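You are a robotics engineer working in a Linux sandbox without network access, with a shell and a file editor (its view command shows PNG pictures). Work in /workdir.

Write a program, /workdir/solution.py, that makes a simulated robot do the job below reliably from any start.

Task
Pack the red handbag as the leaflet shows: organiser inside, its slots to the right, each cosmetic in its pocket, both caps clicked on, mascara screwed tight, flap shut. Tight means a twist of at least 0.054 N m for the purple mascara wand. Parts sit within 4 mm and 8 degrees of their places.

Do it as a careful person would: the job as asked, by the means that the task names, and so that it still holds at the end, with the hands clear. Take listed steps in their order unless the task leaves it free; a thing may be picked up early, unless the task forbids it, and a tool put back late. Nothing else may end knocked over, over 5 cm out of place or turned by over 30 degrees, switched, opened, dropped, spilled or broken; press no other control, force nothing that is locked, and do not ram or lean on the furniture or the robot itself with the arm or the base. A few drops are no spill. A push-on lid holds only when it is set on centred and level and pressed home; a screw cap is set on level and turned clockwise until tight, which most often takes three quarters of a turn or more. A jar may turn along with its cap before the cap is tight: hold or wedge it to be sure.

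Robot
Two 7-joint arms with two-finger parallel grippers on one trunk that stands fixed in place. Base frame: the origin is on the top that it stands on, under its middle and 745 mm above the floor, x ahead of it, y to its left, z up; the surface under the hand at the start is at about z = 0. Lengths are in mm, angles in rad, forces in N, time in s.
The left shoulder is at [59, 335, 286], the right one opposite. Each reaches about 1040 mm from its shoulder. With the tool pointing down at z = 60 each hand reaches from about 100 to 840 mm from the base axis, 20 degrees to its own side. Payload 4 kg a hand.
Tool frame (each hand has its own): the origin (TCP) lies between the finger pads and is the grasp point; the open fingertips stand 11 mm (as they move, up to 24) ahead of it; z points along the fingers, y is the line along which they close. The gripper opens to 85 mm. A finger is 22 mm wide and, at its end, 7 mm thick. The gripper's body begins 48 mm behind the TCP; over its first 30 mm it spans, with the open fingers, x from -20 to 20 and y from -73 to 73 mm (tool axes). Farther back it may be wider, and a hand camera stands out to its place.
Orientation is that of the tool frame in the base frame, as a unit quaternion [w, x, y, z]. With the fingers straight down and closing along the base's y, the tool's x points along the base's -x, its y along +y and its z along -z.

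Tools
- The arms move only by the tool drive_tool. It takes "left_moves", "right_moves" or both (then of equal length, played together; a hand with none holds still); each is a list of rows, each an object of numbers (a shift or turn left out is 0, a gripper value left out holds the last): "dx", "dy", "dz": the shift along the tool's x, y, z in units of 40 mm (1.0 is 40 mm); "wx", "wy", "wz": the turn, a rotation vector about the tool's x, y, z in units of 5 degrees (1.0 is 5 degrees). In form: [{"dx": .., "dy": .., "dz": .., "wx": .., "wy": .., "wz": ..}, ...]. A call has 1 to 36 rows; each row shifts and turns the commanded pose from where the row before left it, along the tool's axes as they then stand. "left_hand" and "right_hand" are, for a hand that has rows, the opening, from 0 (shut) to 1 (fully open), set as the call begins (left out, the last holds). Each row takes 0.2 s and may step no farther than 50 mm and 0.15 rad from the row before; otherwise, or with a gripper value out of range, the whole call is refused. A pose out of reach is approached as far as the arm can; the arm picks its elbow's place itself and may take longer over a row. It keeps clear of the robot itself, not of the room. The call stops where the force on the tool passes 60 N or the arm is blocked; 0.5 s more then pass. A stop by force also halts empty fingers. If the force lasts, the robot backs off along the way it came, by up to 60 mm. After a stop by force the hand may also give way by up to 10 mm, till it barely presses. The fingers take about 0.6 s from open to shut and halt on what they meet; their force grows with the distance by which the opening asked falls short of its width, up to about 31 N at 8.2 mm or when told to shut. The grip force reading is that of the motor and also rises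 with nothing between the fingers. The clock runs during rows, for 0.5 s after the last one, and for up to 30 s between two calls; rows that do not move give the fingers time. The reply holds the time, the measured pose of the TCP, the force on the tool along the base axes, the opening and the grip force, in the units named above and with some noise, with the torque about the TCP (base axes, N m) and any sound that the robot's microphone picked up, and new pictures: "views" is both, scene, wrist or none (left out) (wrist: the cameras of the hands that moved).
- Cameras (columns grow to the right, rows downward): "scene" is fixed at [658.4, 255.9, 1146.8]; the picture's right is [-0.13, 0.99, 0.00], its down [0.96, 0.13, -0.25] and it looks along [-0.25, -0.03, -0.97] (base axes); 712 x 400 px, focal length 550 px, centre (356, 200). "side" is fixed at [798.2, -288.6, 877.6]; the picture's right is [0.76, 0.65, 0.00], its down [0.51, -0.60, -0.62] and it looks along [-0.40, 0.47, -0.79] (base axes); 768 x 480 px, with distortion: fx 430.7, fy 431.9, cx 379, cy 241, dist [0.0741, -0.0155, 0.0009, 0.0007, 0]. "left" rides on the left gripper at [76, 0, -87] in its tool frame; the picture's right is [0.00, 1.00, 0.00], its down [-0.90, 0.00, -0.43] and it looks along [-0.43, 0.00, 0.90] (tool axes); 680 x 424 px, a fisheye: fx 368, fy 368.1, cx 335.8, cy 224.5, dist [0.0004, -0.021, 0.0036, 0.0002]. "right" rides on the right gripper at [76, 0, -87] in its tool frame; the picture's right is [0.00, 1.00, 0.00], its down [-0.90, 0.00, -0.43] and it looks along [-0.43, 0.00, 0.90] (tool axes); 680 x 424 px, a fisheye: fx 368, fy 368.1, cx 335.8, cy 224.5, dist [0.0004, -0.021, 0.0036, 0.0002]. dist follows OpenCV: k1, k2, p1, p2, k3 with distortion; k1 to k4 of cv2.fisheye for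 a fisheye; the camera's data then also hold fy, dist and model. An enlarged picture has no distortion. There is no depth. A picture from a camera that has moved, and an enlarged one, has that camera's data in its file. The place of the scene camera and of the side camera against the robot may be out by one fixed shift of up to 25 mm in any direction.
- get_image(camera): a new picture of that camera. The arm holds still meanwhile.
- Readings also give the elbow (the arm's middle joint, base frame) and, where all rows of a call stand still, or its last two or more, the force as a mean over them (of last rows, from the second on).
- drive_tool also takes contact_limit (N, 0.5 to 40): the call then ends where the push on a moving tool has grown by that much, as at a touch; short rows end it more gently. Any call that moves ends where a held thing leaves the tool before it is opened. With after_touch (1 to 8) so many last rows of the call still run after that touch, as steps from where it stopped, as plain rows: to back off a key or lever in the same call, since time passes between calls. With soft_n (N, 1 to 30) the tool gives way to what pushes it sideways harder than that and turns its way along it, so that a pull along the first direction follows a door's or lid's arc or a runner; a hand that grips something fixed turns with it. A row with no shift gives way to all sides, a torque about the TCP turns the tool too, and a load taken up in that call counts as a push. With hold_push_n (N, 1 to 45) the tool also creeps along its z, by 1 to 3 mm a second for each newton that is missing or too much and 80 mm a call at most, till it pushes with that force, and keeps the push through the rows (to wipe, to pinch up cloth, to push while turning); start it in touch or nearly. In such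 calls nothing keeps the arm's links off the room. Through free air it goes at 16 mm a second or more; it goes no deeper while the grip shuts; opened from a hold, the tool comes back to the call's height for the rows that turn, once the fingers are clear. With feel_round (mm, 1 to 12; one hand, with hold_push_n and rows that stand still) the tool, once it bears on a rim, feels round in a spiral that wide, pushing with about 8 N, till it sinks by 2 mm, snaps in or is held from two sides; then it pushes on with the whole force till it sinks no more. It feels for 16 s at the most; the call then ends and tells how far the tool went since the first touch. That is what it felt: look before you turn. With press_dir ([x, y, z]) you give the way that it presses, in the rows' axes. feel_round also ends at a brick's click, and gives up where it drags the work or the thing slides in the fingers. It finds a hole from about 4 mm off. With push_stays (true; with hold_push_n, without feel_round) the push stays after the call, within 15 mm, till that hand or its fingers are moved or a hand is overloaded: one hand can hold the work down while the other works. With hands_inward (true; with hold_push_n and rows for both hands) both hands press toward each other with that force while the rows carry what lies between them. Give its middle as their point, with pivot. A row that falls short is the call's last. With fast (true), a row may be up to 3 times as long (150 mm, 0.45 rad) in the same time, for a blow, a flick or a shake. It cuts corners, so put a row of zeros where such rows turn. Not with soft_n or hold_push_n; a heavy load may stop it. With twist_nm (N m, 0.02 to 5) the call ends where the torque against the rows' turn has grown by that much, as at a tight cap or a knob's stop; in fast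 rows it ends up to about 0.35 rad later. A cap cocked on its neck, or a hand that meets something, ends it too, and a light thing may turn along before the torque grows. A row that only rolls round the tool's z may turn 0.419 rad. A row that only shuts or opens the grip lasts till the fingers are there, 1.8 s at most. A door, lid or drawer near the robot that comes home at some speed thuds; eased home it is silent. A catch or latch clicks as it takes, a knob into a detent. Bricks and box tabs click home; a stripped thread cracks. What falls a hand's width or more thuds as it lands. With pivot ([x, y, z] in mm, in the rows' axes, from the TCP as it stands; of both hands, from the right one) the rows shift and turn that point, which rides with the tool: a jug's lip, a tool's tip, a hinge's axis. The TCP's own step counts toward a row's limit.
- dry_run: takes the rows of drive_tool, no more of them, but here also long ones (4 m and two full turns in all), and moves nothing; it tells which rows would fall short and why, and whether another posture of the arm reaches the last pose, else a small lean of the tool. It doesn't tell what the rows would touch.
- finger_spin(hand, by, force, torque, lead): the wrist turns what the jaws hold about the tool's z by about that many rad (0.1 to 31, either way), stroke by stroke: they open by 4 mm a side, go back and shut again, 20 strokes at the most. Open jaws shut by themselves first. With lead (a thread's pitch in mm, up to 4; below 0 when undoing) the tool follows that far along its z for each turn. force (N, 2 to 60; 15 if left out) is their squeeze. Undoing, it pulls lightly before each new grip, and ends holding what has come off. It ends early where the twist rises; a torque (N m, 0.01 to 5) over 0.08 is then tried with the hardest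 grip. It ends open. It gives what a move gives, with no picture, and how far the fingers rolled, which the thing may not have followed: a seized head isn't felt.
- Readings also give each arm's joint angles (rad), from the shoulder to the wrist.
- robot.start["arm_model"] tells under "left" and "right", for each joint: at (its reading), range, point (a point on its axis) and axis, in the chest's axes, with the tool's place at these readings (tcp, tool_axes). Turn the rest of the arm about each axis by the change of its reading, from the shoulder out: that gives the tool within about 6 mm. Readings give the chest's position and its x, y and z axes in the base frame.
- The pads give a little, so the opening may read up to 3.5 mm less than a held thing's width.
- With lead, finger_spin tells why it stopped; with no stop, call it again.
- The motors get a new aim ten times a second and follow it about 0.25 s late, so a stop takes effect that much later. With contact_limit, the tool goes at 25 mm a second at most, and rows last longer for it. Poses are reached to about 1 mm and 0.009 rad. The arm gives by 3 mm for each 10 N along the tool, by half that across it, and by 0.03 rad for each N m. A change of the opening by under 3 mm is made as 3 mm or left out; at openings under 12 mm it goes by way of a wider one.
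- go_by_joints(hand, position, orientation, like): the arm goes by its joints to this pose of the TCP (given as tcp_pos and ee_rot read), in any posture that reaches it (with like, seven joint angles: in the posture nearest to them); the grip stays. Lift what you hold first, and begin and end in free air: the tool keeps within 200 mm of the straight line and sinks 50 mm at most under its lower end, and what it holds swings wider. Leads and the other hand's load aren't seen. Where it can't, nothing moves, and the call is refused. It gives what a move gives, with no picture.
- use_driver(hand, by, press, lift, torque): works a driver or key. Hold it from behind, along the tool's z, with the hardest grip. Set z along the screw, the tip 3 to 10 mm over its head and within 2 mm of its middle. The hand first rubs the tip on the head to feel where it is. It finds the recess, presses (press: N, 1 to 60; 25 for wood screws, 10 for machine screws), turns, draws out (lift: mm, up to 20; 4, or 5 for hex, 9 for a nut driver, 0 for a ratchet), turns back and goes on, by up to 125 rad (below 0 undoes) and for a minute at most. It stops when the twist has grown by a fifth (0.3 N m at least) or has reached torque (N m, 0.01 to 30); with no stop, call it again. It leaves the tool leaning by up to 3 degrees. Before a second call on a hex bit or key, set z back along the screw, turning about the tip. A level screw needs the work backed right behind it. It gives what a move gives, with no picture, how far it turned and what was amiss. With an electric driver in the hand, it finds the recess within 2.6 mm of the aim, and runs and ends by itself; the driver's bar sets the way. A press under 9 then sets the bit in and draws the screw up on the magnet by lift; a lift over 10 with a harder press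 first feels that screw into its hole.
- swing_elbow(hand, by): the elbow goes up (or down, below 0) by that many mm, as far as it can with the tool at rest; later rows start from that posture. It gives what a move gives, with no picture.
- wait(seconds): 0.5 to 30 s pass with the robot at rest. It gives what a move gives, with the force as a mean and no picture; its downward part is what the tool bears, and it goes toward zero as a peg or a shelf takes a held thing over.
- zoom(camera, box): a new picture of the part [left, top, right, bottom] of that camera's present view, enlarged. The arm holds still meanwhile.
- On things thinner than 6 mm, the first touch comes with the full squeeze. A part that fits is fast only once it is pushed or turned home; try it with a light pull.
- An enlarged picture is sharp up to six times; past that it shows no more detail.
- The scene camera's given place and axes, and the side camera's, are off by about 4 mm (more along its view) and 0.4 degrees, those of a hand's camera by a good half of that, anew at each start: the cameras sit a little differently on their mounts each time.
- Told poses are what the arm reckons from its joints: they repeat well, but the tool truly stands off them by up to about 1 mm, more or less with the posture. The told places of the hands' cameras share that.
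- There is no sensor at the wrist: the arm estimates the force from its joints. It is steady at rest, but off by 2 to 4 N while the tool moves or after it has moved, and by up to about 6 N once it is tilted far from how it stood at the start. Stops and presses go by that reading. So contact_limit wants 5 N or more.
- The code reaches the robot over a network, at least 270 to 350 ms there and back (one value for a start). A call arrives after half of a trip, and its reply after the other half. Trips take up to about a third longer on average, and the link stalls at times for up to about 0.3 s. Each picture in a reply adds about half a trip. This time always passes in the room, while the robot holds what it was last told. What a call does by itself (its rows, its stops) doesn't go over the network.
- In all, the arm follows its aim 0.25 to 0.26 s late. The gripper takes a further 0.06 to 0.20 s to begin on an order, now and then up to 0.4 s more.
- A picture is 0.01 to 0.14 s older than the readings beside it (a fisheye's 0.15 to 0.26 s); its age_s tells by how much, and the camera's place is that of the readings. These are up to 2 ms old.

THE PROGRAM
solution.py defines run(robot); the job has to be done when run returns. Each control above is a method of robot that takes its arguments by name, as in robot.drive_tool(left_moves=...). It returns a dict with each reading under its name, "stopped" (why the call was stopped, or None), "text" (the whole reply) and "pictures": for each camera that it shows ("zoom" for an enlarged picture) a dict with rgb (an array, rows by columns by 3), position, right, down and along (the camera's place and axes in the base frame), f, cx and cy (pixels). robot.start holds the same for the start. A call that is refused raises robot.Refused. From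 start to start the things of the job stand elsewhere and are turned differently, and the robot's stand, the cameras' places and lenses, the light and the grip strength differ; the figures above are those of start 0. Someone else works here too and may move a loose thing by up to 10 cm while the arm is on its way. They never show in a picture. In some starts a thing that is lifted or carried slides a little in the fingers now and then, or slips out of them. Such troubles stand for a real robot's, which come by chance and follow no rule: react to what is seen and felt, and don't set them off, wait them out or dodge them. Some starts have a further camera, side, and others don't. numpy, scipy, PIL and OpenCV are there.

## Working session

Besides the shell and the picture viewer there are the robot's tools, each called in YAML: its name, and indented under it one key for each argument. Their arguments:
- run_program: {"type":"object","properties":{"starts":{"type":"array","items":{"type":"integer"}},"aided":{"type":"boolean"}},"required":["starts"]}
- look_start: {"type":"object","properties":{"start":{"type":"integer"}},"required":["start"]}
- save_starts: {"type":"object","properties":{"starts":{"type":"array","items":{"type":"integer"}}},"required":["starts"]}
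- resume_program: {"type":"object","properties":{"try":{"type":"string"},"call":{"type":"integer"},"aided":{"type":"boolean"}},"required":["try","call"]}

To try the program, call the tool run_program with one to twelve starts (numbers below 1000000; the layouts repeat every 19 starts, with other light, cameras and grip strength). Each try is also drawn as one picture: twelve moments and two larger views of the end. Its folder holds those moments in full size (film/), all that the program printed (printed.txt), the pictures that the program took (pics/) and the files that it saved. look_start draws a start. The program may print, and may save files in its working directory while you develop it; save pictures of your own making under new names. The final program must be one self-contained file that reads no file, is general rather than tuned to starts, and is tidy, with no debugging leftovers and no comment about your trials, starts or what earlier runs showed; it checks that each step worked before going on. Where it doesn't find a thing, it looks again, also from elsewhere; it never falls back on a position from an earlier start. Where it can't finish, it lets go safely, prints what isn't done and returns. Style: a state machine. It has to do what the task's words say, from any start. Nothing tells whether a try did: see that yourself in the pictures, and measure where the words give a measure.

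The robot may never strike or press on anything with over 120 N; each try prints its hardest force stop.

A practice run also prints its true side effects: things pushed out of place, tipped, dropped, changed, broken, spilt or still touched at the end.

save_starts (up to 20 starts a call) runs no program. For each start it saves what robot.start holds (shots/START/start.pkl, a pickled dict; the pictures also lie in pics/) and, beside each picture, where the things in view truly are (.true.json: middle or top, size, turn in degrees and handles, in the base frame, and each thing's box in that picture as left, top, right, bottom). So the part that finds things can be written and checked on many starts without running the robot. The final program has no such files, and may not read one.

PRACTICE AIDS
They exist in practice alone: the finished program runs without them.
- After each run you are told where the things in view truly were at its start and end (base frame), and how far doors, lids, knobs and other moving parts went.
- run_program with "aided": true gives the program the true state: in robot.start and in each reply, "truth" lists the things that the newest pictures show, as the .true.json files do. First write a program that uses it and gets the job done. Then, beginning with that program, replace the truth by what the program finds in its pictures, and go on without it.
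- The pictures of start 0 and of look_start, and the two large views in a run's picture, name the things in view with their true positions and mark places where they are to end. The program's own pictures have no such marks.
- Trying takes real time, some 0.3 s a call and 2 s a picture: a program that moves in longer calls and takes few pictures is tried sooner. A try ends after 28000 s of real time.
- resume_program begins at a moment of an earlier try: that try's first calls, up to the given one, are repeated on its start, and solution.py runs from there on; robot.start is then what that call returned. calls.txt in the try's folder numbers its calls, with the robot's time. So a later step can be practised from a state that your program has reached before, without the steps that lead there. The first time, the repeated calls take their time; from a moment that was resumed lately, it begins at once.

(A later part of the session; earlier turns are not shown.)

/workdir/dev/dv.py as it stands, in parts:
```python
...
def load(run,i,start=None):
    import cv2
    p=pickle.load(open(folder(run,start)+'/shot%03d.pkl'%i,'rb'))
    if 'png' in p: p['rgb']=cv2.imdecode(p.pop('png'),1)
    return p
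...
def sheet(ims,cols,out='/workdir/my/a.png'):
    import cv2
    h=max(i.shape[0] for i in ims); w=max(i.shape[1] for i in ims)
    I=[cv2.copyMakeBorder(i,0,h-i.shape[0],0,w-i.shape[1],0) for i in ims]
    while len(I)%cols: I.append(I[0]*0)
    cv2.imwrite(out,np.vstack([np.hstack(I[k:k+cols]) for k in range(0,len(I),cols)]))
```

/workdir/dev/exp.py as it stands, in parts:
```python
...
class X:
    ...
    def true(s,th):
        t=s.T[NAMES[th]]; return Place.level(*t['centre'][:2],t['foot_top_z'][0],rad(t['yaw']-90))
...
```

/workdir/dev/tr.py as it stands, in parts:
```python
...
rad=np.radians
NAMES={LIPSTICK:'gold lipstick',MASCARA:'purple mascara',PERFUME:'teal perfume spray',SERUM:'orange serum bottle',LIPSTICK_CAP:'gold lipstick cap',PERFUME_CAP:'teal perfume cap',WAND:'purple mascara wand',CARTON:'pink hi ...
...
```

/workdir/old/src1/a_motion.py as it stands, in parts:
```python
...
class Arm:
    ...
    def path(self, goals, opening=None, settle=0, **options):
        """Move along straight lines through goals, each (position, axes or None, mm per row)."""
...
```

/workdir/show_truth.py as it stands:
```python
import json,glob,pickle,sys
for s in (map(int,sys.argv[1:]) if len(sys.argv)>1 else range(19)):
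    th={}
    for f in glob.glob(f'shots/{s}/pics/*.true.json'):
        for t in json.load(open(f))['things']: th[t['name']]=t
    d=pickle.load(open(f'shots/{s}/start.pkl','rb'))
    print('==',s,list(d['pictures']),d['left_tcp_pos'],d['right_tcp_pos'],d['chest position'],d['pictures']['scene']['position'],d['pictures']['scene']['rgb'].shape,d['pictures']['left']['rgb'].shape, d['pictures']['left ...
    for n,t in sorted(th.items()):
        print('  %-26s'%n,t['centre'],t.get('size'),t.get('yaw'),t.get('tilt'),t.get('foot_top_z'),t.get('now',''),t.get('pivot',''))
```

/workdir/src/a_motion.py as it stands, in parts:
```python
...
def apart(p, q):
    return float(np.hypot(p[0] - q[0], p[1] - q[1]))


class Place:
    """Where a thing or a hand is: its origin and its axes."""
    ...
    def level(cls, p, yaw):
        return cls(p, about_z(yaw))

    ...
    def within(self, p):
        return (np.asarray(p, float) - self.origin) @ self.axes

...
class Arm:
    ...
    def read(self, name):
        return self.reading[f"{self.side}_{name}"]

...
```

```bash
cd /workdir && cat src/d_world.py; cat dev/dv.py dev/tr.py; cat /tmp/s1.py; cat solution.py
```

```text
# ---------------------------------------------------------------- what is known of the table

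FLAT, ON_SIDE = rotvec([QUARTER, 0, 0]), rotvec([0, QUARTER, 0])


def upright(place):
    return place.axis[2] > 0.9


def postures(thing):
    """The axes that the thing can have when it rests on a level top."""
    turns = [about_z(angle) for angle in np.radians(np.arange(0, 360, 15))]
    if isinstance(thing, Turned):
        return [np.eye(3)] + [turn @ FLAT for turn in turns]
    if isinstance(thing, Slab):
        return [turn @ tilt for tilt in (np.eye(3), FLAT, ON_SIDE) for turn in turns[:12]]
    return turns


class Patch:
    """The part of a view round a point, as a grid of rays, against which places of a thing are tried."""

    def __init__(self, world, view, thing, centre, radius):
        self.thing, self.eye = thing, view.eye
        sight = unit(centre - self.eye)
        across = unit(np.cross(sight, view.told_axes[1]))
        steps = np.linspace(-radius, radius, int(np.clip(radius, 40, 64)))
        points = centre + (steps[:, None, None] * across + steps[None, :, None] * np.cross(sight, across)).reshape(-1, 3)
        pixels = view.project(points)
        keep = view.shows(pixels, 1) & (sight @ view.told_axes[2] > 0.3)
        self.rays, self.cell = unit(points[keep] - self.eye), (steps[1] - steps[0]) ** 2
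        self.colours = sorted({solid.colour for solid in thing.solids} & {thing.colour, "red"})
        self.depth, theirs = world.depth(view, self.rays, [thing])
        self.seen = np.array([view.coloured(c, pixels[keep]) for c in self.colours] if keep.any() else [[]] * len(self.colours), bool)
        self.taken = np.array([(theirs == c) | (theirs == "hand") for c in self.colours])

    def compare(self, place):
        """The rays that should show the thing's colours if it were there, and those that do."""
        entries = self.thing.entries(place.within(self.eye), self.rays @ place.axes)
        front = entries.min(0) < self.depth
        tints = np.array([str(solid.colour) for solid in self.thing.solids])[entries.argmin(0)]
        return np.array([front & (tints == c) for c in self.colours]), self.seen & (front | ~self.taken)

    def overlap(self, place):
        """The areas, in square mm, where picture and model agree and where either has the colours."""
        expected, seen = self.compare(place)
        return np.array([(expected & seen).sum(), (expected | seen).sum()]) * self.cell

    def aligned(self, place, limit):
        """The place, shifted on the level by at most limit so that its colour is centred on what is seen."""
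        expected, seen = (rays[self.colours.index(self.thing.colour)] for rays in self.compare(place))
        if not expected.any() or not seen.any():
            return place
        here, there = self.rays[expected].mean(0), self.rays[seen].mean(0)
        shift = (place.out(self.thing.middle)[2] - self.eye[2]) * (there / there[2] - here / here[2])
        return place.shifted(shift * min(1.0, limit / (np.linalg.norm(shift) + 1e-9)))


class World:
    """The places of the things that have been found."""

    def __init__(self, shoulders):
        posts = [disc(55.0, 0.0, 70.0), disc(35.0, 0.0, 900.0)] + [disc(52.0, 0.0, s[2] + 50, at=s[:2]) for s in shoulders]
        self.places = {Thing("robot", None, posts): Place(np.zeros(3))}

    def others(self, without):
        return [(thing, place) for thing, place in self.places.items() if thing not in without]

    def support(self, p):
        """The height of the top under this point."""
        on_board = BOARD in self.places and (np.abs(self.places[BOARD].within(p)[:2]) < BOARD.half).all()
        return BOARD_TOP if on_board else 0.0

    def resting(self, thing, axes, p):
        """The place of the thing with these axes and its middle over p."""
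        low = (thing.corners @ axes.T)[:, 2].min()
        return Place(at_height(p - axes @ thing.middle, 0.0 if isinstance(thing, Bag) else self.support(p) - low), axes)

    def clearance(self, points, without=()):
        """The least distance of the points from the table and the things on it."""
        least = points[:, 2].min()
        for thing, place in self.others(without):
            q = place.within(points)
            near = (np.abs(q - thing.middle) < np.abs(thing.corners - thing.middle).max(0) + max(least, 0.0)).all(1)
            if near.any():
                least = min(least, thing.distance(q[near]).min())
        return float(least)

    def depth(self, view, rays, without=()):
        """How far along each ray the nearest thing is, and its colour."""
        eye, nearest, colours = view.eye, np.full(len(rays), np.inf), np.full(len(rays), None)
        for thing, place in self.others(without) + ([(view.hand, view.tool())] if view.hand else []):
            line = place.out(thing.middle) - eye
            near = np.flatnonzero(line @ line - (rays @ line) ** 2 < thing.radius**2)
            if len(near):
                entries = thing.entries(place.within(eye), rays[near] @ place.axes)
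                closer = entries.min(0) < nearest[near]
                nearest[near[closer]] = entries.min(0)[closer]
                colours[near[closer]] = np.array([solid.colour for solid in thing.solids], object)[entries.argmin(0)[closer]]
        return nearest, colours

    def visible(self, view, points, without=()):
        lines = points - view.eye
        return self.depth(view, unit(lines), without)[0] > np.linalg.norm(lines, axis=1) - 1.5

    def balance(self, view):
        """Learn the camera's grey from the board."""
        grid = np.mgrid[-150:151:10, -370:371:10, BOARD_TOP:BOARD_TOP + 1].reshape(3, -1).T
        points = self.places[BOARD].out(grid)
        pixels = view.project(points)
        keep = view.shows(pixels) & self.visible(view, points)
        if keep.sum() > 100:
            view.camera.grey = np.median(view.sample(view.rgb, pixels[keep, None])[:, 0], 0)

    def outline(self, thing, place, view, hide):
        """The thing's contour in the base frame; with hide, less what it or anything else hides."""
        groups, eye = [], place.within(view.eye)
        for points, tangents, outward, colour, visible in thing.outline(eye):
            if hide and visible.any():
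                beside = points + 0.8 * outward
                own = thing.entries(eye, unit(beside - eye)).min(0) > np.linalg.norm(beside - eye, axis=1) - 1.5
                visible = visible & own & self.visible(view, place.out(beside), [thing])
            groups.append((place.out(points), tangents @ place.axes.T, outward @ place.axes.T, colour, visible))
        return groups

    def fit(self, views, thing, guess, spread, reaches=(4.0, 2.0, 1.0, 0.6), mount_spread=None):
        """Refine a place by the edges; spread is how far it may shift along and turn about three axes.

        Those are the base's, turned to the thing's heading; gives the place and the share of its outline that was found.
        """
        free = np.flatnonzero(spread)
        frame = Place.level(guess.out(thing.middle), guess.yaw if upright(guess) else bearing(guess.axis))
        inner = frame.inverse() @ guess

        def moved(values):
            change = np.zeros(6)
            change[free] = values
            return frame.nudged(change) @ inner

        values, share = fit_edges(views, lambda v, view, hide: self.outline(thing, moved(v), view, hide),
                                  np.zeros(len(free)), np.array(spread, float)[free], reaches, mount_spread)
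        return moved(values), share

    def refit(self, views, thing, guess, reaches=(4.0, 2.0, 1.0, 0.6)):
        """The same for a thing that rests on a level top."""
        turns = not (isinstance(thing, Turned) and upright(guess))
        return self.fit(views, thing, guess, [reaches[0], reaches[0], 0, 0, 0, turns * 0.04 * reaches[0]], reaches)

    def patches(self, views, thing, place, margin=22.0):
        return [Patch(self, view, thing, place.out(thing.middle), thing.radius + margin) for view in views]

    @staticmethod
    def agreement(patches, place, slack=3.0):
        """How well the colours bear this place out, from 0 to 1; each view may be off by slack."""
        shared, either = sum(patch.overlap(patch.aligned(place, slack)) for patch in patches)
        return shared / max(either, 1.0) * min(1.0, shared / 120.0)

    def blobs(self, view, thing):
        """The points, at the height of the thing's middle, of patches of its colour that nothing known explains."""
        mask = cv2.morphologyEx(view.coloured(thing.colour).astype(np.uint8), cv2.MORPH_CLOSE, np.ones((3, 3)))
        count, labels, stats, _ = cv2.connectedComponentsWithStats(mask)
        found = []
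        for k in np.flatnonzero(stats[1:, 4] >= 12) + 1:
            pixels = np.argwhere(labels == k)[::1 + stats[k, 4] // 400, ::-1].astype(float)
            theirs = self.depth(view, view.rays(pixels), [thing])[1]
            new = (theirs != thing.colour) & (theirs != "hand") & ((theirs != "red") | (thing.colour not in ("pink", "black")))
            if new.mean() > 0.3:
                point = view.on_level(pixels[new].mean(0), thing.middle[2])
                area = stats[k, 4] * new.mean() * (np.linalg.norm(point - view.eye) / view.focal[0]) ** 2
                if 0.04 < area / thing.radius**2 < 8.0 and 50 < np.linalg.norm(point[:2]) < 950 and point[0] > -50:
                    found.append((area, point))
        return [point for _, point in sorted(found, key=lambda blob: -blob[0])[:6]]

    def search(self, views, thing):
        """The place that best explains a patch of the thing's colour in all the views, and how well it does."""
        best, tried = (None, 0.0), []
        for view in views:
            for point in self.blobs(view, thing):
                if any(apart(point, other) < 15 for other in tried):
                    continue
                tried.append(point)
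                patch, trials = Patch(self, view, thing, point, thing.radius + 25.0), []
                for axes in postures(thing):
                    place = self.resting(thing, axes, point)
                    for _ in range(3):
                        place = self.resting(thing, axes, patch.aligned(place, 60.0).out(thing.middle))
                    trials.append((self.agreement([patch], place, 0.0), place))
                trials.sort(key=lambda trial: -trial[0] - 0.2 * upright(trial[1]))
                for score, place in trials[:4]:
                    if score > 0.3:
                        patches = self.patches(views, thing, place)
                        place, share = self.refit([view], thing, place, (5.0, 2.5, 1.2))
                        score = 0.75 * self.agreement(patches, place) + 0.25 * share
                        best = max(best, (place, score), key=lambda entry: entry[1])
        return best
"""dev helpers: wraps robot to log calls"""
import sys,pickle,numpy as np,glob,os
np.set_printoptions(precision=2,suppress=True,linewidth=220)
def extra(r):
    keep=[l for l in r['text'].split('\n') if not l.startswith(('t:','left_','right_','chest','left joints','right joints','stops so far'))]
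    return ' | '.join(keep)
def log(*a):
    with open('log.txt','a') as f: print(*a,file=f)
class Log:
    def __init__(s,robot,verbose=True):
        s.r=robot; s.start=dict(robot.start); s.Refused=robot.Refused; s.n=0; s.k=0; s.truth={}; s.v=verbose
        if 'arm_model' not in s.start: s.start['arm_model']=pickle.load(open('/workdir/shots/0/start.pkl','rb'))['arm_model']
        s.upd(robot.start); s.last=robot.start
    def upd(s,r):
        for t in r.get('truth') or []: s.truth[t['name']]=t
    def __getattr__(s,name):
        def f(**k):
            r=getattr(s.r,name)(**k); s.n+=1; s.upd(r)
            if 'left_tcp_pos' in r: s.last=r
            if name in('zoom','get_image'):
                pic=dict(list(r['pictures'].values())[0]); pic['cam']=k['camera']; pic['truth']=r.get('truth'); pic['reading']={a:v for a,v in s.last.items() if a not in('pictures','truth','text')}
                import cv2
                pic['png']=cv2.imencode('.png',pic.pop('rgb'))[1]
                pickle.dump(pic,open('shot%03d.pkl'%s.k,'wb'))
                if s.v: log(' #%d shot %d'%(s.n,s.k),k['camera'],extra(r)[-80:] if 'heard' in r['text'] else '')
                s.k+=1
            elif s.v and name!='dry_run':
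                h=k.get('hand') or ('right' if 'right_moves' in k else 'left')
                o={a:(round(v,2) if isinstance(v,float) else v) for a,v in k.items() if not a.endswith('_moves') and a not in('position','orientation','like','hand')}
                log(' #%d'%s.n,name[:5],h[0],len(k.get(h+'_moves',[])),o or '',r[h+'_tcp_pos'],'F',r[h+'_contact_force'],'op',r[h+'_opening'],r['stopped'] or '',extra(r),'t',r['t'])
            return r
        return f
def source(*parts):
    return '\n\n'.join(open(f).read() for f in sorted(glob.glob('/workdir/src/*.py')) if not parts or f.split('/')[-1][0] in parts)
def folder(run,start=None): return glob.glob('/workdir/runs/%03d_start%s'%(run,'*' if start is None else start))[0]
def load(run,i,start=None):
    import cv2
    p=pickle.load(open(folder(run,start)+'/shot%03d.pkl'%i,'rb'))
    if 'png' in p: p['rgb']=cv2.imdecode(p.pop('png'),1)
    return p
def overlay(view,groups,s=1.0,gain=1.3):
    import cv2
    im=np.clip(255*(view.picture['rgb'][...,::-1]/255.)**(1/gain),0,255).astype(np.uint8)
    im=cv2.resize(im,None,fx=s,fy=s,interpolation=cv2.INTER_CUBIC if s>=1 else cv2.INTER_AREA)
    for g in groups:
        px=(view.project(g[0])+.5)*s-.5
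        for (x,y),v in zip(px,g[4]):
            if abs(x)<5000 and abs(y)<5000 and v: cv2.circle(im,(int(x*16),int(y*16)),14,(0,255,0),-1,cv2.LINE_AA,4)
    return im
def sheet(ims,cols,out='/workdir/my/a.png'):
    import cv2
    h=max(i.shape[0] for i in ims); w=max(i.shape[1] for i in ims)
    I=[cv2.copyMakeBorder(i,0,h-i.shape[0],0,w-i.shape[1],0) for i in ims]
    while len(I)%cols: I.append(I[0]*0)
    cv2.imwrite(out,np.vstack([np.hstack(I[k:k+cols]) for k in range(0,len(I),cols)]))
import sys; sys.path.insert(0,'/workdir/dev')
from dv import *
exec(source(*globals().get('PARTS','abcde')))
rad=np.radians
NAMES={LIPSTICK:'gold lipstick',MASCARA:'purple mascara',PERFUME:'teal perfume spray',SERUM:'orange serum bottle',LIPSTICK_CAP:'gold lipstick cap',PERFUME_CAP:'teal perfume cap',WAND:'purple mascara wand',CARTON:'pink highlighter carton',COMPACT:'black blusher compact',ORGANISER:'beige organiser',BAG:'red handbag',BOARD:'white work board',STAND:'steel wand stand'}
def true_places(T):
    P={}
    for th,n in NAMES.items():
        t=T.get(n)
        if t and t['tilt']<30: P[th]=Place.level([*t['centre'][:2],0 if th is BAG else t['foot_top_z'][0]],rad(t['yaw']-90))
    return P
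PARTS='abcd'
exec(open('/workdir/dev/tr.py').read())
import time
def show(th,pl): return '%s %s ax %s'%(th.name,pl.out(th.middle).round(1),(round(np.degrees(pl.yaw),1) if upright(pl) else 'LY %.0f'%np.degrees(bearing(pl.axis))))
for s in map(int,sys.argv[1:]):
    T=pickle.load(open(folder(26,s)+'/truth.pkl','rb'))
    pics=[load(26,i,s) for i in range(4) if os.path.exists(folder(26,s)+'/shot%03d.pkl'%i)]
    cams={}; V=[]
    h=hand_shape(85); h=Thing('hand',None,h.solids[:8])
    for p in pics:
        cams.setdefault(p['cam'],Camera(p)); V.append(View(p,cams[p['cam']],h))
    W=World([np.array([59,335,286.]),np.array([59,-335,286.])]); t0=time.time()
    bag,sc=W.search(V[:1],BAG); print('==',s,show(BAG,bag),'%.2f'%sc,T['red handbag']['centre'],T['red handbag']['yaw']-90,'%.1fs'%(time.time()-t0))
    W.places[BAG]=bag; W.places[BOARD]=bag@Place([-10,0,0]); b,sh=W.fit(V[:2],BOARD,W.places[BOARD],[3,3,0,0,0,.01]); print('   board',b.origin,np.degrees(b.yaw),sh); W.places[BOARD]=b
    for v in V[:1]+V[3:]: W.balance(v)
    for th,r in RESTS.items(): W.places[th]=b@Place(r)
    W.places[ORGANISER],sc=W.search(V[:2],ORGANISER); print('  ',show(ORGANISER,W.places[ORGANISER]),'%.2f'%sc,T['beige organiser']['centre'],'%.1fs'%(time.time()-t0))
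    miss=[]; out=''
    for th in RESTS:
        if th is STAND: continue
        a=W.agreement(W.patches(V[:2],th,W.places[th],10),W.places[th]); out+=' %s %.2f'%(th.name[:4]+th.name[-1],a)
        if a<0.45: miss.append(th)
    print('  ',out)
    for th in miss: del W.places[th]
    for th in miss:
        for n in (1,2,len(V)):
            t0=time.time(); pl,sc=W.search(V[:n] if n>1 else V[1:2],th); t=T[NAMES[th]]
            print('     ',n,show(th,pl) if pl else None,'%.2f'%sc,'| true',t['centre'],t['tilt'],'%.1fs'%(time.time()-t0))
import sys; sys.path.insert(0,'/workdir/dev')
from dv import *
exec(source('a'))
def run(robot):
    robot=Log(robot); L=Arm(robot,'left'); R=Arm(robot,'right'); T=robot.truth
    t=T['red handbag']; bag=Place.level([*t['centre'][:2],0],np.radians(t['yaw']-90))
    R.jump(Place.hand([300,-420,380],-0.3))
    L.jump(Place.hand(bag.out([-10,60,400]),bag.yaw,0.3)); robot.get_image(camera='left')
    g=Place.hand(bag.out([30,-290,300]),bag.yaw,0.3); L.go(g); print('off',L.off(g)); robot.get_image(camera='left')
    g=Place.hand(bag.out([-60,-200,330]),bag.yaw-QUARTER,0.45); print(L.reaches(g)); L.go(g); print('off',L.off(g)); robot.get_image(camera='left')
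    L.settle(g); print('off',L.off(g))
    if any(bag.within(T[n]['centre'])[0]<-165 for n in T if n.startswith(('gold','teal'))) or len([n for n in T if n.startswith(('gold','teal'))])<4:
        L.jump(Place.hand([420,560,400],0.5))
        p=bag.out([-200,-160,330]); g=Place.hand(p,R.radial(p),0.45); print(R.reaches(g)); R.jump(g); robot.get_image(camera='right')
    pickle.dump(T,open('truth.pkl','wb'))
```

View /workdir/start0/pics/000_scene.png

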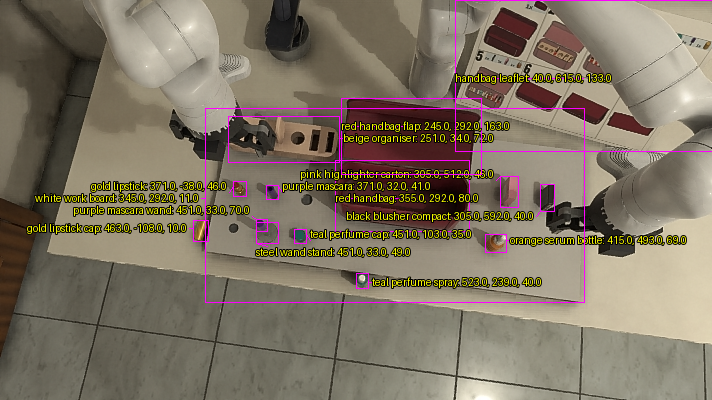

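```bash
cd /workdir && cat old/exp1.py | head -150; cat dev/exp.py; ls old old/*; python3 show_truth.py 2>&1 | head -80
```

```text
import sys; sys.path.insert(0,'/workdir/dev')
from dv import *
exec(source('a','b','c'))
rad=np.radians
NAMES={LIPSTICK:'gold lipstick',MASCARA:'purple mascara',PERFUME:'teal perfume spray',SERUM:'orange serum bottle',LIPSTICK_CAP:'gold lipstick cap',PERFUME_CAP:'teal perfume cap',WAND:'purple mascara wand',CARTON:'pink highlighter carton',COMPACT:'black blusher compact',ORGANISER:'beige organiser'}
class X:
    def __init__(s,robot,mount=None):
        s.robot=Log(robot); s.L=Arm(s.robot,'left'); s.R=Arm(s.robot,'right'); s.T=s.robot.truth; s.mount=np.zeros(6) if mount is None else np.array(mount); s.k=0
        s.fish=pickle.load(open('/workdir/shots/0/start.pkl','rb'))['pictures']['left']
    def true(s,th):
        t=s.T[NAMES[th]]; return Place.level(*t['centre'][:2],t['foot_top_z'][0],rad(t['yaw']-90))
    def bag(s):
        t=s.T['red handbag']; return Place.level(*t['centre'][:2],0,rad(t['yaw']-90))
    def zoom(s,pts,m=12):
        v=View(s.fish,np.zeros(6)); tp,ta=s.L.pose(); v.told_axes=CAMERA_AXES@ta.T; v.told_at=tp+ta@CAMERA_AT
        c=v.project(np.array(pts,float)); lo=np.maximum(c.min(0)-m,0); hi=np.minimum(c.max(0)+m,[680,424])
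        v=View(s.robot.zoom(camera='left',box=[*map(float,lo),*map(float,hi)])['pictures']['zoom'],s.mount); v.opening=s.L.opening; return v
    def screen(s,p,view):
        return finger_distance(Place(*view.tool()).within(p),view.opening)-0.5
    def draw(s,view,*pairs):
        g=[]
        for th,pl in pairs: g+=outline_of(th,pl,view,True,s.screen)
        cv2.imwrite('ov%02d.png'%s.k,overlay(view,g)); s.k+=1
    def travel(s,p,psi,z=250,**k):
        ax=tool_axes(psi); L=s.L
        return L.path([(at_height(L.aim_p,max(z,L.aim_p[2])),None,40),(at_height(p,max(z,p[2])),ax,45),(p,ax,40)],**k)
    def tell(s,*ths):
        s.robot.get_image(camera='left')
        for th in ths: print('TRUE',s.T[NAMES.get(th,th)])
def corners(th,pl): return pl.out(np.concatenate([h[0] for h in th.hulls()]))
import sys; sys.path.insert(0,'/workdir/dev')
from dv import *
exec(source('a','b','c'))
rad=np.radians
NAMES={LIPSTICK:'gold lipstick',MASCARA:'purple mascara',PERFUME:'teal perfume spray',SERUM:'orange serum bottle',LIPSTICK_CAP:'gold lipstick cap',PERFUME_CAP:'teal perfume cap',WAND:'purple mascara wand',CARTON:'pink highlighter carton',COMPACT:'black blusher compact',ORGANISER:'beige organiser'}
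class X:
    def __init__(s,robot,mount=None):
        s.robot=Log(robot); s.L=Arm(s.robot,'left'); s.R=Arm(s.robot,'right'); s.T=s.robot.truth; s.mount=np.zeros(6) if mount is None else np.array(mount); s.k=0
        s.fish=pickle.load(open('/workdir/shots/0/start.pkl','rb'))['pictures']['left']
    def true(s,th):
        t=s.T[NAMES[th]]; return Place.level(*t['centre'][:2],t['foot_top_z'][0],rad(t['yaw']-90))
    def bag(s):
        t=s.T['red handbag']; return Place.level(*t['centre'][:2],0,rad(t['yaw']-90))
    def zoom(s,pts,m=12):
        v=View(s.fish,np.zeros(6)); tp,ta=s.L.pose(); v.told_axes=CAMERA_AXES@ta.T; v.told_at=tp+ta@CAMERA_AT
        c=v.project(np.array(pts,float)); lo=np.maximum(c.min(0)-m,0); hi=np.minimum(c.max(0)+m,[680,424])
        v=View(s.robot.zoom(camera='left',box=[*map(float,lo),*map(float,hi)])['pictures']['zoom'],s.mount); v.opening=s.L.opening; return v
    def screen(s,p,view):
        return finger_distance(Place(*view.tool()).within(p),view.opening)-0.5
    def draw(s,view,*pairs):
        g=[]
        for th,pl in pairs: g+=outline_of(th,pl,view,True,s.screen)
        cv2.imwrite('ov%02d.png'%s.k,overlay(view,g)); s.k+=1
    def travel(s,p,psi,z=250,**k):
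        ax=tool_axes(psi); L=s.L
        return L.path([(at_height(L.aim_p,max(z,L.aim_p[2])),None,40),(at_height(p,max(z,p[2])),ax,45),(p,ax,40)],**k)
    def tell(s,*ths):
        s.robot.get_image(camera='left')
        for th in ths: print('TRUE',s.T[NAMES.get(th,th)])
def corners(th,pl): return pl.out(np.concatenate([h[0] for h in th.hulls()]))
old/exp1.py

old:
exp1.py
src1

old/src1:
a_motion.py
b_view.py
c_models.py
== 0 ['scene', 'right', 'left', 'side'] [432.6, 570.2, 309.4] [375.7, 12.3, 324.1] [0.0, -0.1, 285.8] [ 658.4  255.9 1146.8] (400, 712, 3) (424, 680, 3) 368.0
  beige organiser            [251.0, 34.0, 72.0] [232.0, 66.0, 100.0] 90.0 0 [22.0, 122.0]  
  black blusher compact      [305.0, 592.0, 40.0] [12.0, 44.0, 60.0] 90.0 0 [10.0, 70.0]  
  gold lipstick              [371.0, -38.0, 46.0] [19.0, 19.0, 71.0] 90.0 0 [10.0, 81.0]  
  gold lipstick cap          [463.0, -108.0, 10.0] [19.0, 19.0, 42.0] 120.0 90 [0.0, 19.0]  
  handbag leaflet            [40.0, 615.0, 133.0] [420.0, 193.0, 265.0] 81.0 0 [0.0, 265.0]  
  orange serum bottle        [415.0, 493.0, 69.0] [28.0, 28.0, 93.0] 90.0 0 [22.0, 115.0]  
  pink highlighter carton    [305.0, 512.0, 46.0] [16.0, 46.0, 72.0] 90.0 0 [10.0, 82.0]  
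  purple mascara             [371.0, 32.0, 41.0] [16.0, 16.0, 62.0] 90.0 0 [10.0, 72.0]  
  purple mascara wand        [451.0, 33.0, 70.0] [16.0, 16.0, 83.0] 90.0 0 [28.0, 111.0]  
  red handbag                [355.0, 292.0, 80.0] [250.0, 90.0, 115.0] 90.0 0 [22.0, 137.0]  
  red handbag flap           [245.0, 292.0, 163.0] None None None None 172.0 [309.0, 292.0, 140.0]
  steel wand stand           [451.0, 33.0, 49.0] [44.0, 44.0, 54.0] 90.0 0 [22.0, 76.0]  
  teal perfume cap           [451.0, 103.0, 35.0] [23.0, 23.0, 26.0] 90.0 0 [22.0, 48.0]  
  teal perfume spray         [523.0, 239.0, 40.0] [23.0, 23.0, 80.0] 43.0 0 [0.0, 80.0]  
  white work board           [345.0, 292.0, 11.0] [760.0, 320.0, 22.0] 90.0 0 [0.0, 22.0]  
== 1 ['scene', 'right', 'left', 'side'] [183.1, 648.7, 391.7] [375.7, -19.7, 393.4] [0.1, -0.1, 285.6] [ 688.5  458.1 1175.3] (400, 712, 3) (424, 680, 3) 368.0
  beige organiser            [263.0, 48.0, 72.0] [232.0, 66.0, 100.0] 89.0 0 [22.0, 122.0]  
  black blusher compact      [331.0, 604.0, 40.0] [12.0, 44.0, 60.0] 89.0 0 [10.0, 70.0]  
  gold lipstick              [381.0, -27.0, 46.0] [19.0, 19.0, 71.0] 89.0 0 [10.0, 81.0]  
  gold lipstick cap          [461.0, -29.0, 31.0] [19.0, 19.0, 42.0] 89.0 0 [10.0, 52.0]  
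  handbag leaflet            [3.0, 657.0, 133.0] [420.0, 193.0, 265.0] 100.0 0 [0.0, 265.0]  
  orange serum bottle        [439.0, 502.0, 69.0] [28.0, 28.0, 93.0] 89.0 0 [22.0, 115.0]  
  pink highlighter carton    [329.0, 524.0, 46.0] [16.0, 46.0, 72.0] 89.0 0 [10.0, 82.0]  
  purple mascara             [383.0, 43.0, 41.0] [16.0, 16.0, 62.0] 89.0 0 [10.0, 72.0]  
  purple mascara wand        [463.0, 41.0, 70.0] [16.0, 16.0, 83.0] 89.0 0 [28.0, 111.0]  
  red handbag                [374.0, 303.0, 80.0] [250.0, 90.0, 115.0] 89.0 0 [22.0, 137.0]  
  red handbag flap           [264.0, 306.0, 163.0] None None None None 172.0 [328.0, 304.0, 140.0]
  steel wand stand           [463.0, 41.0, 49.0] [44.0, 44.0, 54.0] 89.0 0 [22.0, 76.0]  
  teal perfume cap           [464.0, 111.0, 35.0] [23.0, 23.0, 26.0] 89.0 0 [22.0, 48.0]  
  teal perfume spray         [385.0, 113.0, 50.0] [23.0, 23.0, 80.0] 89.0 0 [10.0, 90.0]  
== 2 ['scene', 'right', 'left', 'side'] [379.4, 499.2, 375.4] [375.9, -9.2, 390.8] [-0.3, 0.0, 285.8] [ 629.2  359.4 1159.6] (400, 712, 3) (424, 680, 3) 368.0
  beige organiser            [264.0, 55.0, 72.0] [232.0, 66.0, 100.0] 91.0 0 [22.0, 122.0]  
  black blusher compact      [312.0, 614.0, 40.0] [12.0, 44.0, 60.0] 91.0 0 [10.0, 70.0]  
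  gold lipstick              [385.0, -15.0, 46.0] [19.0, 19.0, 71.0] 91.0 0 [10.0, 81.0]  
  gold lipstick cap          [481.0, -76.0, 10.0] [19.0, 19.0, 42.0] -66.0 90 [0.0, 19.0]  
  orange serum bottle        [423.0, 515.0, 69.0] [28.0, 28.0, 93.0] 91.0 0 [22.0, 115.0]  
  pink highlighter carton    [313.0, 534.0, 46.0] [16.0, 46.0, 72.0] 91.0 0 [10.0, 82.0]  
  purple mascara             [384.0, 55.0, 41.0] [16.0, 16.0, 62.0] 91.0 0 [10.0, 72.0]  
  purple mascara wand        [464.0, 56.0, 70.0] [16.0, 16.0, 83.0] 91.0 0 [28.0, 111.0]  
  red handbag                [366.0, 314.0, 80.0] [250.0, 90.0, 115.0] 91.0 0 [22.0, 137.0]  
  red handbag flap           [256.0, 313.0, 163.0] None None None None 172.0 [320.0, 314.0, 140.0]
  steel wand stand           [464.0, 56.0, 49.0] [44.0, 44.0, 54.0] 91.0 0 [22.0, 76.0]  
  teal perfume cap           [463.0, 126.0, 35.0] [23.0, 23.0, 26.0] 91.0 0 [22.0, 48.0]  
  teal perfume spray         [383.0, 125.0, 50.0] [23.0, 23.0, 80.0] 91.0 0 [10.0, 90.0]  
  white work board           [356.0, 314.0, 11.0] [760.0, 320.0, 22.0] 91.0 0 [0.0, 22.0]  
== 3 ['scene', 'right', 'left', 'side'] [383.4, 496.4, 318.7] [370.9, 61.9, 277.5] [0.1, -0.1, 285.9] [ 706.9  198.2 1142.1] (400, 712, 3) (424, 680, 3) 368.0
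  beige organiser            [232.0, 74.0, 72.0] [232.0, 66.0, 100.0] 88.0 0 [22.0, 122.0]  
  black blusher compact      [307.0, 630.0, 40.0] [12.0, 44.0, 60.0] 88.0 0 [10.0, 70.0]  
  gold lipstick              [417.0, -65.0, 36.0] [19.0, 19.0, 71.0] -6.0 0 [0.0, 71.0]  
  gold lipstick cap          [429.0, -5.0, 31.0] [19.0, 19.0, 42.0] 88.0 0 [10.0, 52.0]  
  orange serum bottle        [413.0, 526.0, 69.0] [28.0, 28.0, 93.0] 88.0 0 [22.0, 115.0]  
  pink highlighter carton    [304.0, 550.0, 46.0] [16.0, 46.0, 72.0] 88.0 0 [10.0, 82.0]  
  purple mascara             [351.0, 68.0, 41.0] [16.0, 16.0, 62.0] 88.0 0 [10.0, 72.0]  
  purple mascara wand        [431.0, 65.0, 70.0] [16.0, 16.0, 83.0] 88.0 0 [28.0, 111.0]  
  red handbag                [346.0, 328.0, 80.0] [250.0, 90.0, 115.0] 88.0 0 [22.0, 137.0]  
  red handbag flap           [236.0, 332.0, 163.0] None None None None 172.0 [300.0, 330.0, 140.0]
  steel wand stand           [431.0, 65.0, 49.0] [44.0, 44.0, 54.0] 88.0 0 [22.0, 76.0]  
  teal perfume cap           [434.0, 135.0, 35.0] [23.0, 23.0, 26.0] 88.0 0 [22.0, 48.0]  
  teal perfume spray         [354.0, 137.0, 50.0] [23.0, 23.0, 80.0] 88.0 0 [10.0, 90.0]  
  white work board           [336.0, 328.0, 11.0] [760.0, 320.0, 22.0] 88.0 0 [0.0, 22.0]  
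== 4 ['scene', 'right', 'left', 'side'] [382.9, 474.8, 326.5] [452.0, 82.5, 330.5] [0.2, -0.1, 285.8] [ 484.4  510.9 1221.6] (400, 712, 3) (424, 680, 3) 368.0
  beige organiser            [230.0, 73.0, 72.0] [232.0, 66.0, 100.0] 88.0 0 [22.0, 122.0]  
  black blusher compact      [303.0, 629.0, 40.0] [12.0, 44.0, 60.0] 88.0 0 [10.0, 70.0]  
  gold lipstick              [546.0, 50.0, 9.0] [19.0, 19.0, 71.0] 87.0 90 [-2.0, 21.0]  
  gold lipstick cap          [530.0, -73.0, 10.0] [19.0, 19.0, 42.0] -127.0 90 [0.0, 19.0]  
  orange serum bottle        [410.0, 525.0, 69.0] [28.0, 28.0, 93.0] 88.0 0 [22.0, 115.0]  
  pink highlighter carton    [301.0, 549.0, 46.0] [16.0, 46.0, 72.0] 88.0 0 [10.0, 82.0]  
  purple mascara             [350.0, 67.0, 41.0] [16.0, 16.0, 62.0] 88.0 0 [10.0, 72.0]  
  purple mascara wand        [430.0, 64.0, 70.0] [16.0, 16.0, 83.0] 88.0 0 [28.0, 111.0]  
  red handbag                [343.0, 327.0, 80.0] [250.0, 90.0, 115.0] 88.0 0 [22.0, 137.0]  
  red handbag flap           [233.0, 331.0, 163.0] None None None None 172.0 [297.0, 329.0, 140.0]
  steel wand stand           [430.0, 64.0, 49.0] [44.0, 44.0, 54.0] 88.0 0 [22.0, 76.0]  
  teal perfume cap           [432.0, 134.0, 35.0] [23.0, 23.0, 26.0] 88.0 0 [22.0, 48.0]  
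  teal perfume spray         [352.0, 137.0, 50.0] [23.0, 23.0, 80.0] 88.0 0 [10.0, 90.0]  
  white work board           [333.0, 328.0, 11.0] [760.0, 320.0, 22.0] 88.0 0 [0.0, 22.0]  
== 5 ['scene', 'right', 'left', 'side'] [434.3, 452.0, 397.5] [375.6, 4.9, 349.8] [0.0, 0.0, 285.8] [ 889.9  544.  1472.5] (400, 712, 3) (424, 680, 3) 368.0
  beige organiser            [270.0, 36.0, 72.0] [232.0, 66.0, 100.0] 91.0 0 [22.0, 122.0]  
  black blusher compact      [310.0, 595.0, 40.0] [12.0, 44.0, 60.0] 91.0 0 [10.0, 70.0]  
  gold lipstick              [192.0, 40.0, 36.0] [19.0, 19.0, 71.0] -35.0 0 [0.0, 71.0]  
```

```bash
cd /workdir && cat > /tmp/l1.py <<'E'
PARTS='abcd'
exec(open('/workdir/dev/tr.py').read())
import json
for s in range(19):
    T={}
    for f in glob.glob('/workdir/shots/%d/**/*.true.json'%s,recursive=True)+glob.glob('/workdir/shots/%d/*.true.json'%s):
        d=json.load(open(f))
        for t in (d if isinstance(d,list) else d.get('things',d)): T[t['name']]=t
    t=T['red handbag']; B=Place.level([*t['centre'][:2],0],rad(t['yaw']-90))@Place([-10,0,0])
    out='%d board %s %.0f |'%(s,B.origin[:2].round(),np.degrees(B.yaw))
    o=T['beige organiser']; out+=' org %s %d |'%(B.within(o['centre'])[:2].round(),o['yaw']-t['yaw'])
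    for th,r in RESTS.items():
        t=T.get(NAMES[th])
        if t is None: out+=' ?'+th.name; continue
        q=B.within(t['centre'])
        if apart(q,r)>5: out+=' %s base%s brd%s %s;'%(th.name,np.array(t['centre'][:2]),q[:2].round(),'LY %d'%t['yaw'] if t['tilt']>30 else 'up')
    print(out)
E
python3 /tmp/l1.py; ls shots/0 shots/0/*|head -30; cat runs/026_start24/calls.txt; python3 -c "
import sys; sys.path.insert(0,'dev')
from dv import *
import cv2
ims=[load(26,i,24)['rgb'][...,::-1] for i in range(4)]
sheet(ims,2)"
```

```text
0 board [345. 292.] 0 | org [ -94. -258.] 0 | perfume base[523. 239.] brd[178. -53.] up; lipstick cap base[ 463. -108.] brd[ 118. -400.] LY 120;
1 board [364. 303.] -1 | org [ -97. -257.] 0 |
2 board [356. 314.] 1 | org [ -97. -257.] 0 | lipstick cap base[481. -76.] brd[ 118. -392.] LY -66;
3 board [336. 328.] -2 | org [ -95. -258.] 0 | lipstick base[417. -65.] brd[  95. -390.] up;
4 board [333. 327.] -2 | org [ -94. -258.] 0 | lipstick base[546.  50.] brd[ 223. -270.] LY 87; lipstick cap base[530. -73.] brd[ 211. -393.] LY -127;
5 board [358. 296.] 1 | org [ -93. -258.] 0 | lipstick base[192.  40.] brd[-170. -253.] up; perfume base[138. 142.] brd[-223. -150.] LY 78;
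6 board [337. 313.] -4 | org [ -94. -259.] 0 | lipstick base[446. -86.] brd[ 137. -390.] up; perfume base[514. 305.] brd[177.   5.] up;
7 board [345. 301.] -2 | org [ -97. -258.] 0 | lipstick base[516. 202.] brd[174. -93.] up; lipstick cap base[ 467. -111.] brd[ 136. -408.] LY -64;
8 board [333. 311.] -4 | org [ -94. -259.] 0 |
9 board [303. 305.] -1 | org [ -98. -258.] 0 | lipstick cap base[454. -90.] brd[ 158. -392.] LY -81;
10 board [430. 198.] -46 | org [ -95. -259.] 0 | perfume base[300. 313.] brd[-173.  -14.] up;
11 board [327. 304.] -4 | org [ -94. -258.] 0 | lipstick base[473. -77.] brd[ 172. -370.] up;
12 board [350. 290.] 0 | org [ -95. -258.] 0 | lipstick base[ 403. -101.] brd[  53. -391.] up; lipstick cap base[528. -66.] brd[ 178. -356.] LY 32;
13 board [350. 290.] 0 | org [ -95. -258.] 0 | lipstick base[ 472. -101.] brd[ 122. -391.] up; perfume base[177.  55.] brd[-173. -235.] up; lipstick cap base[525. -61.] brd[ 175. -351.] LY 6;
14 board [366. 329.] -1 | org [ -95. -258.] 0 | perfume base[492. -70.] brd[ 133. -397.] up;
15 board [305. 307.] 2 | org [ -96. -258.] 0 | perfume base[105.  89.] brd[-207. -211.] LY -106;
16 board [345. 291.] -1 | org [ -97. -257.] 0 | lipstick base[ 494. -106.] brd[ 156. -395.] up; perfume base[514. 154.] brd[ 171. -134.] up; lipstick cap base[ 420. -101.] brd[  82. -391.] LY 124;
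17 board [338. 287.] -1 | org [ -93. -259.] 0 |
18 board [350. 290.] 0 | org [ -95. -258.] 0 | lipstick base[ 473. -105.] brd[ 123. -395.] up; perfume base[145. 258.] brd[-205.  -32.] LY -88; lipstick cap base[528. -51.] brd[ 178. -341.] LY -160;
shots/0/start.pkl

shots/0:
pics
start.pkl

shots/0/pics:
000_left.json
000_left.png
000_left.true.json
000_right.json
000_right.png
000_right.true.json
000_scene.json
000_scene.png
000_scene.true.json
000_side.json
000_side.png
000_side.true.json
1 7.5 s go_by_joints
2 15.7 s go_by_joints
3 16.0 s get_image
4 19.2 s drive_tool
5 19.6 s get_image
6 23.8 s drive_tool
7 24.1 s get_image
8 25.6 s drive_tool
9 26.8 s drive_tool
10 28.0 s drive_tool
11 32.9 s go_by_joints
12 38.1 s go_by_joints
13 38.5 s get_image
```

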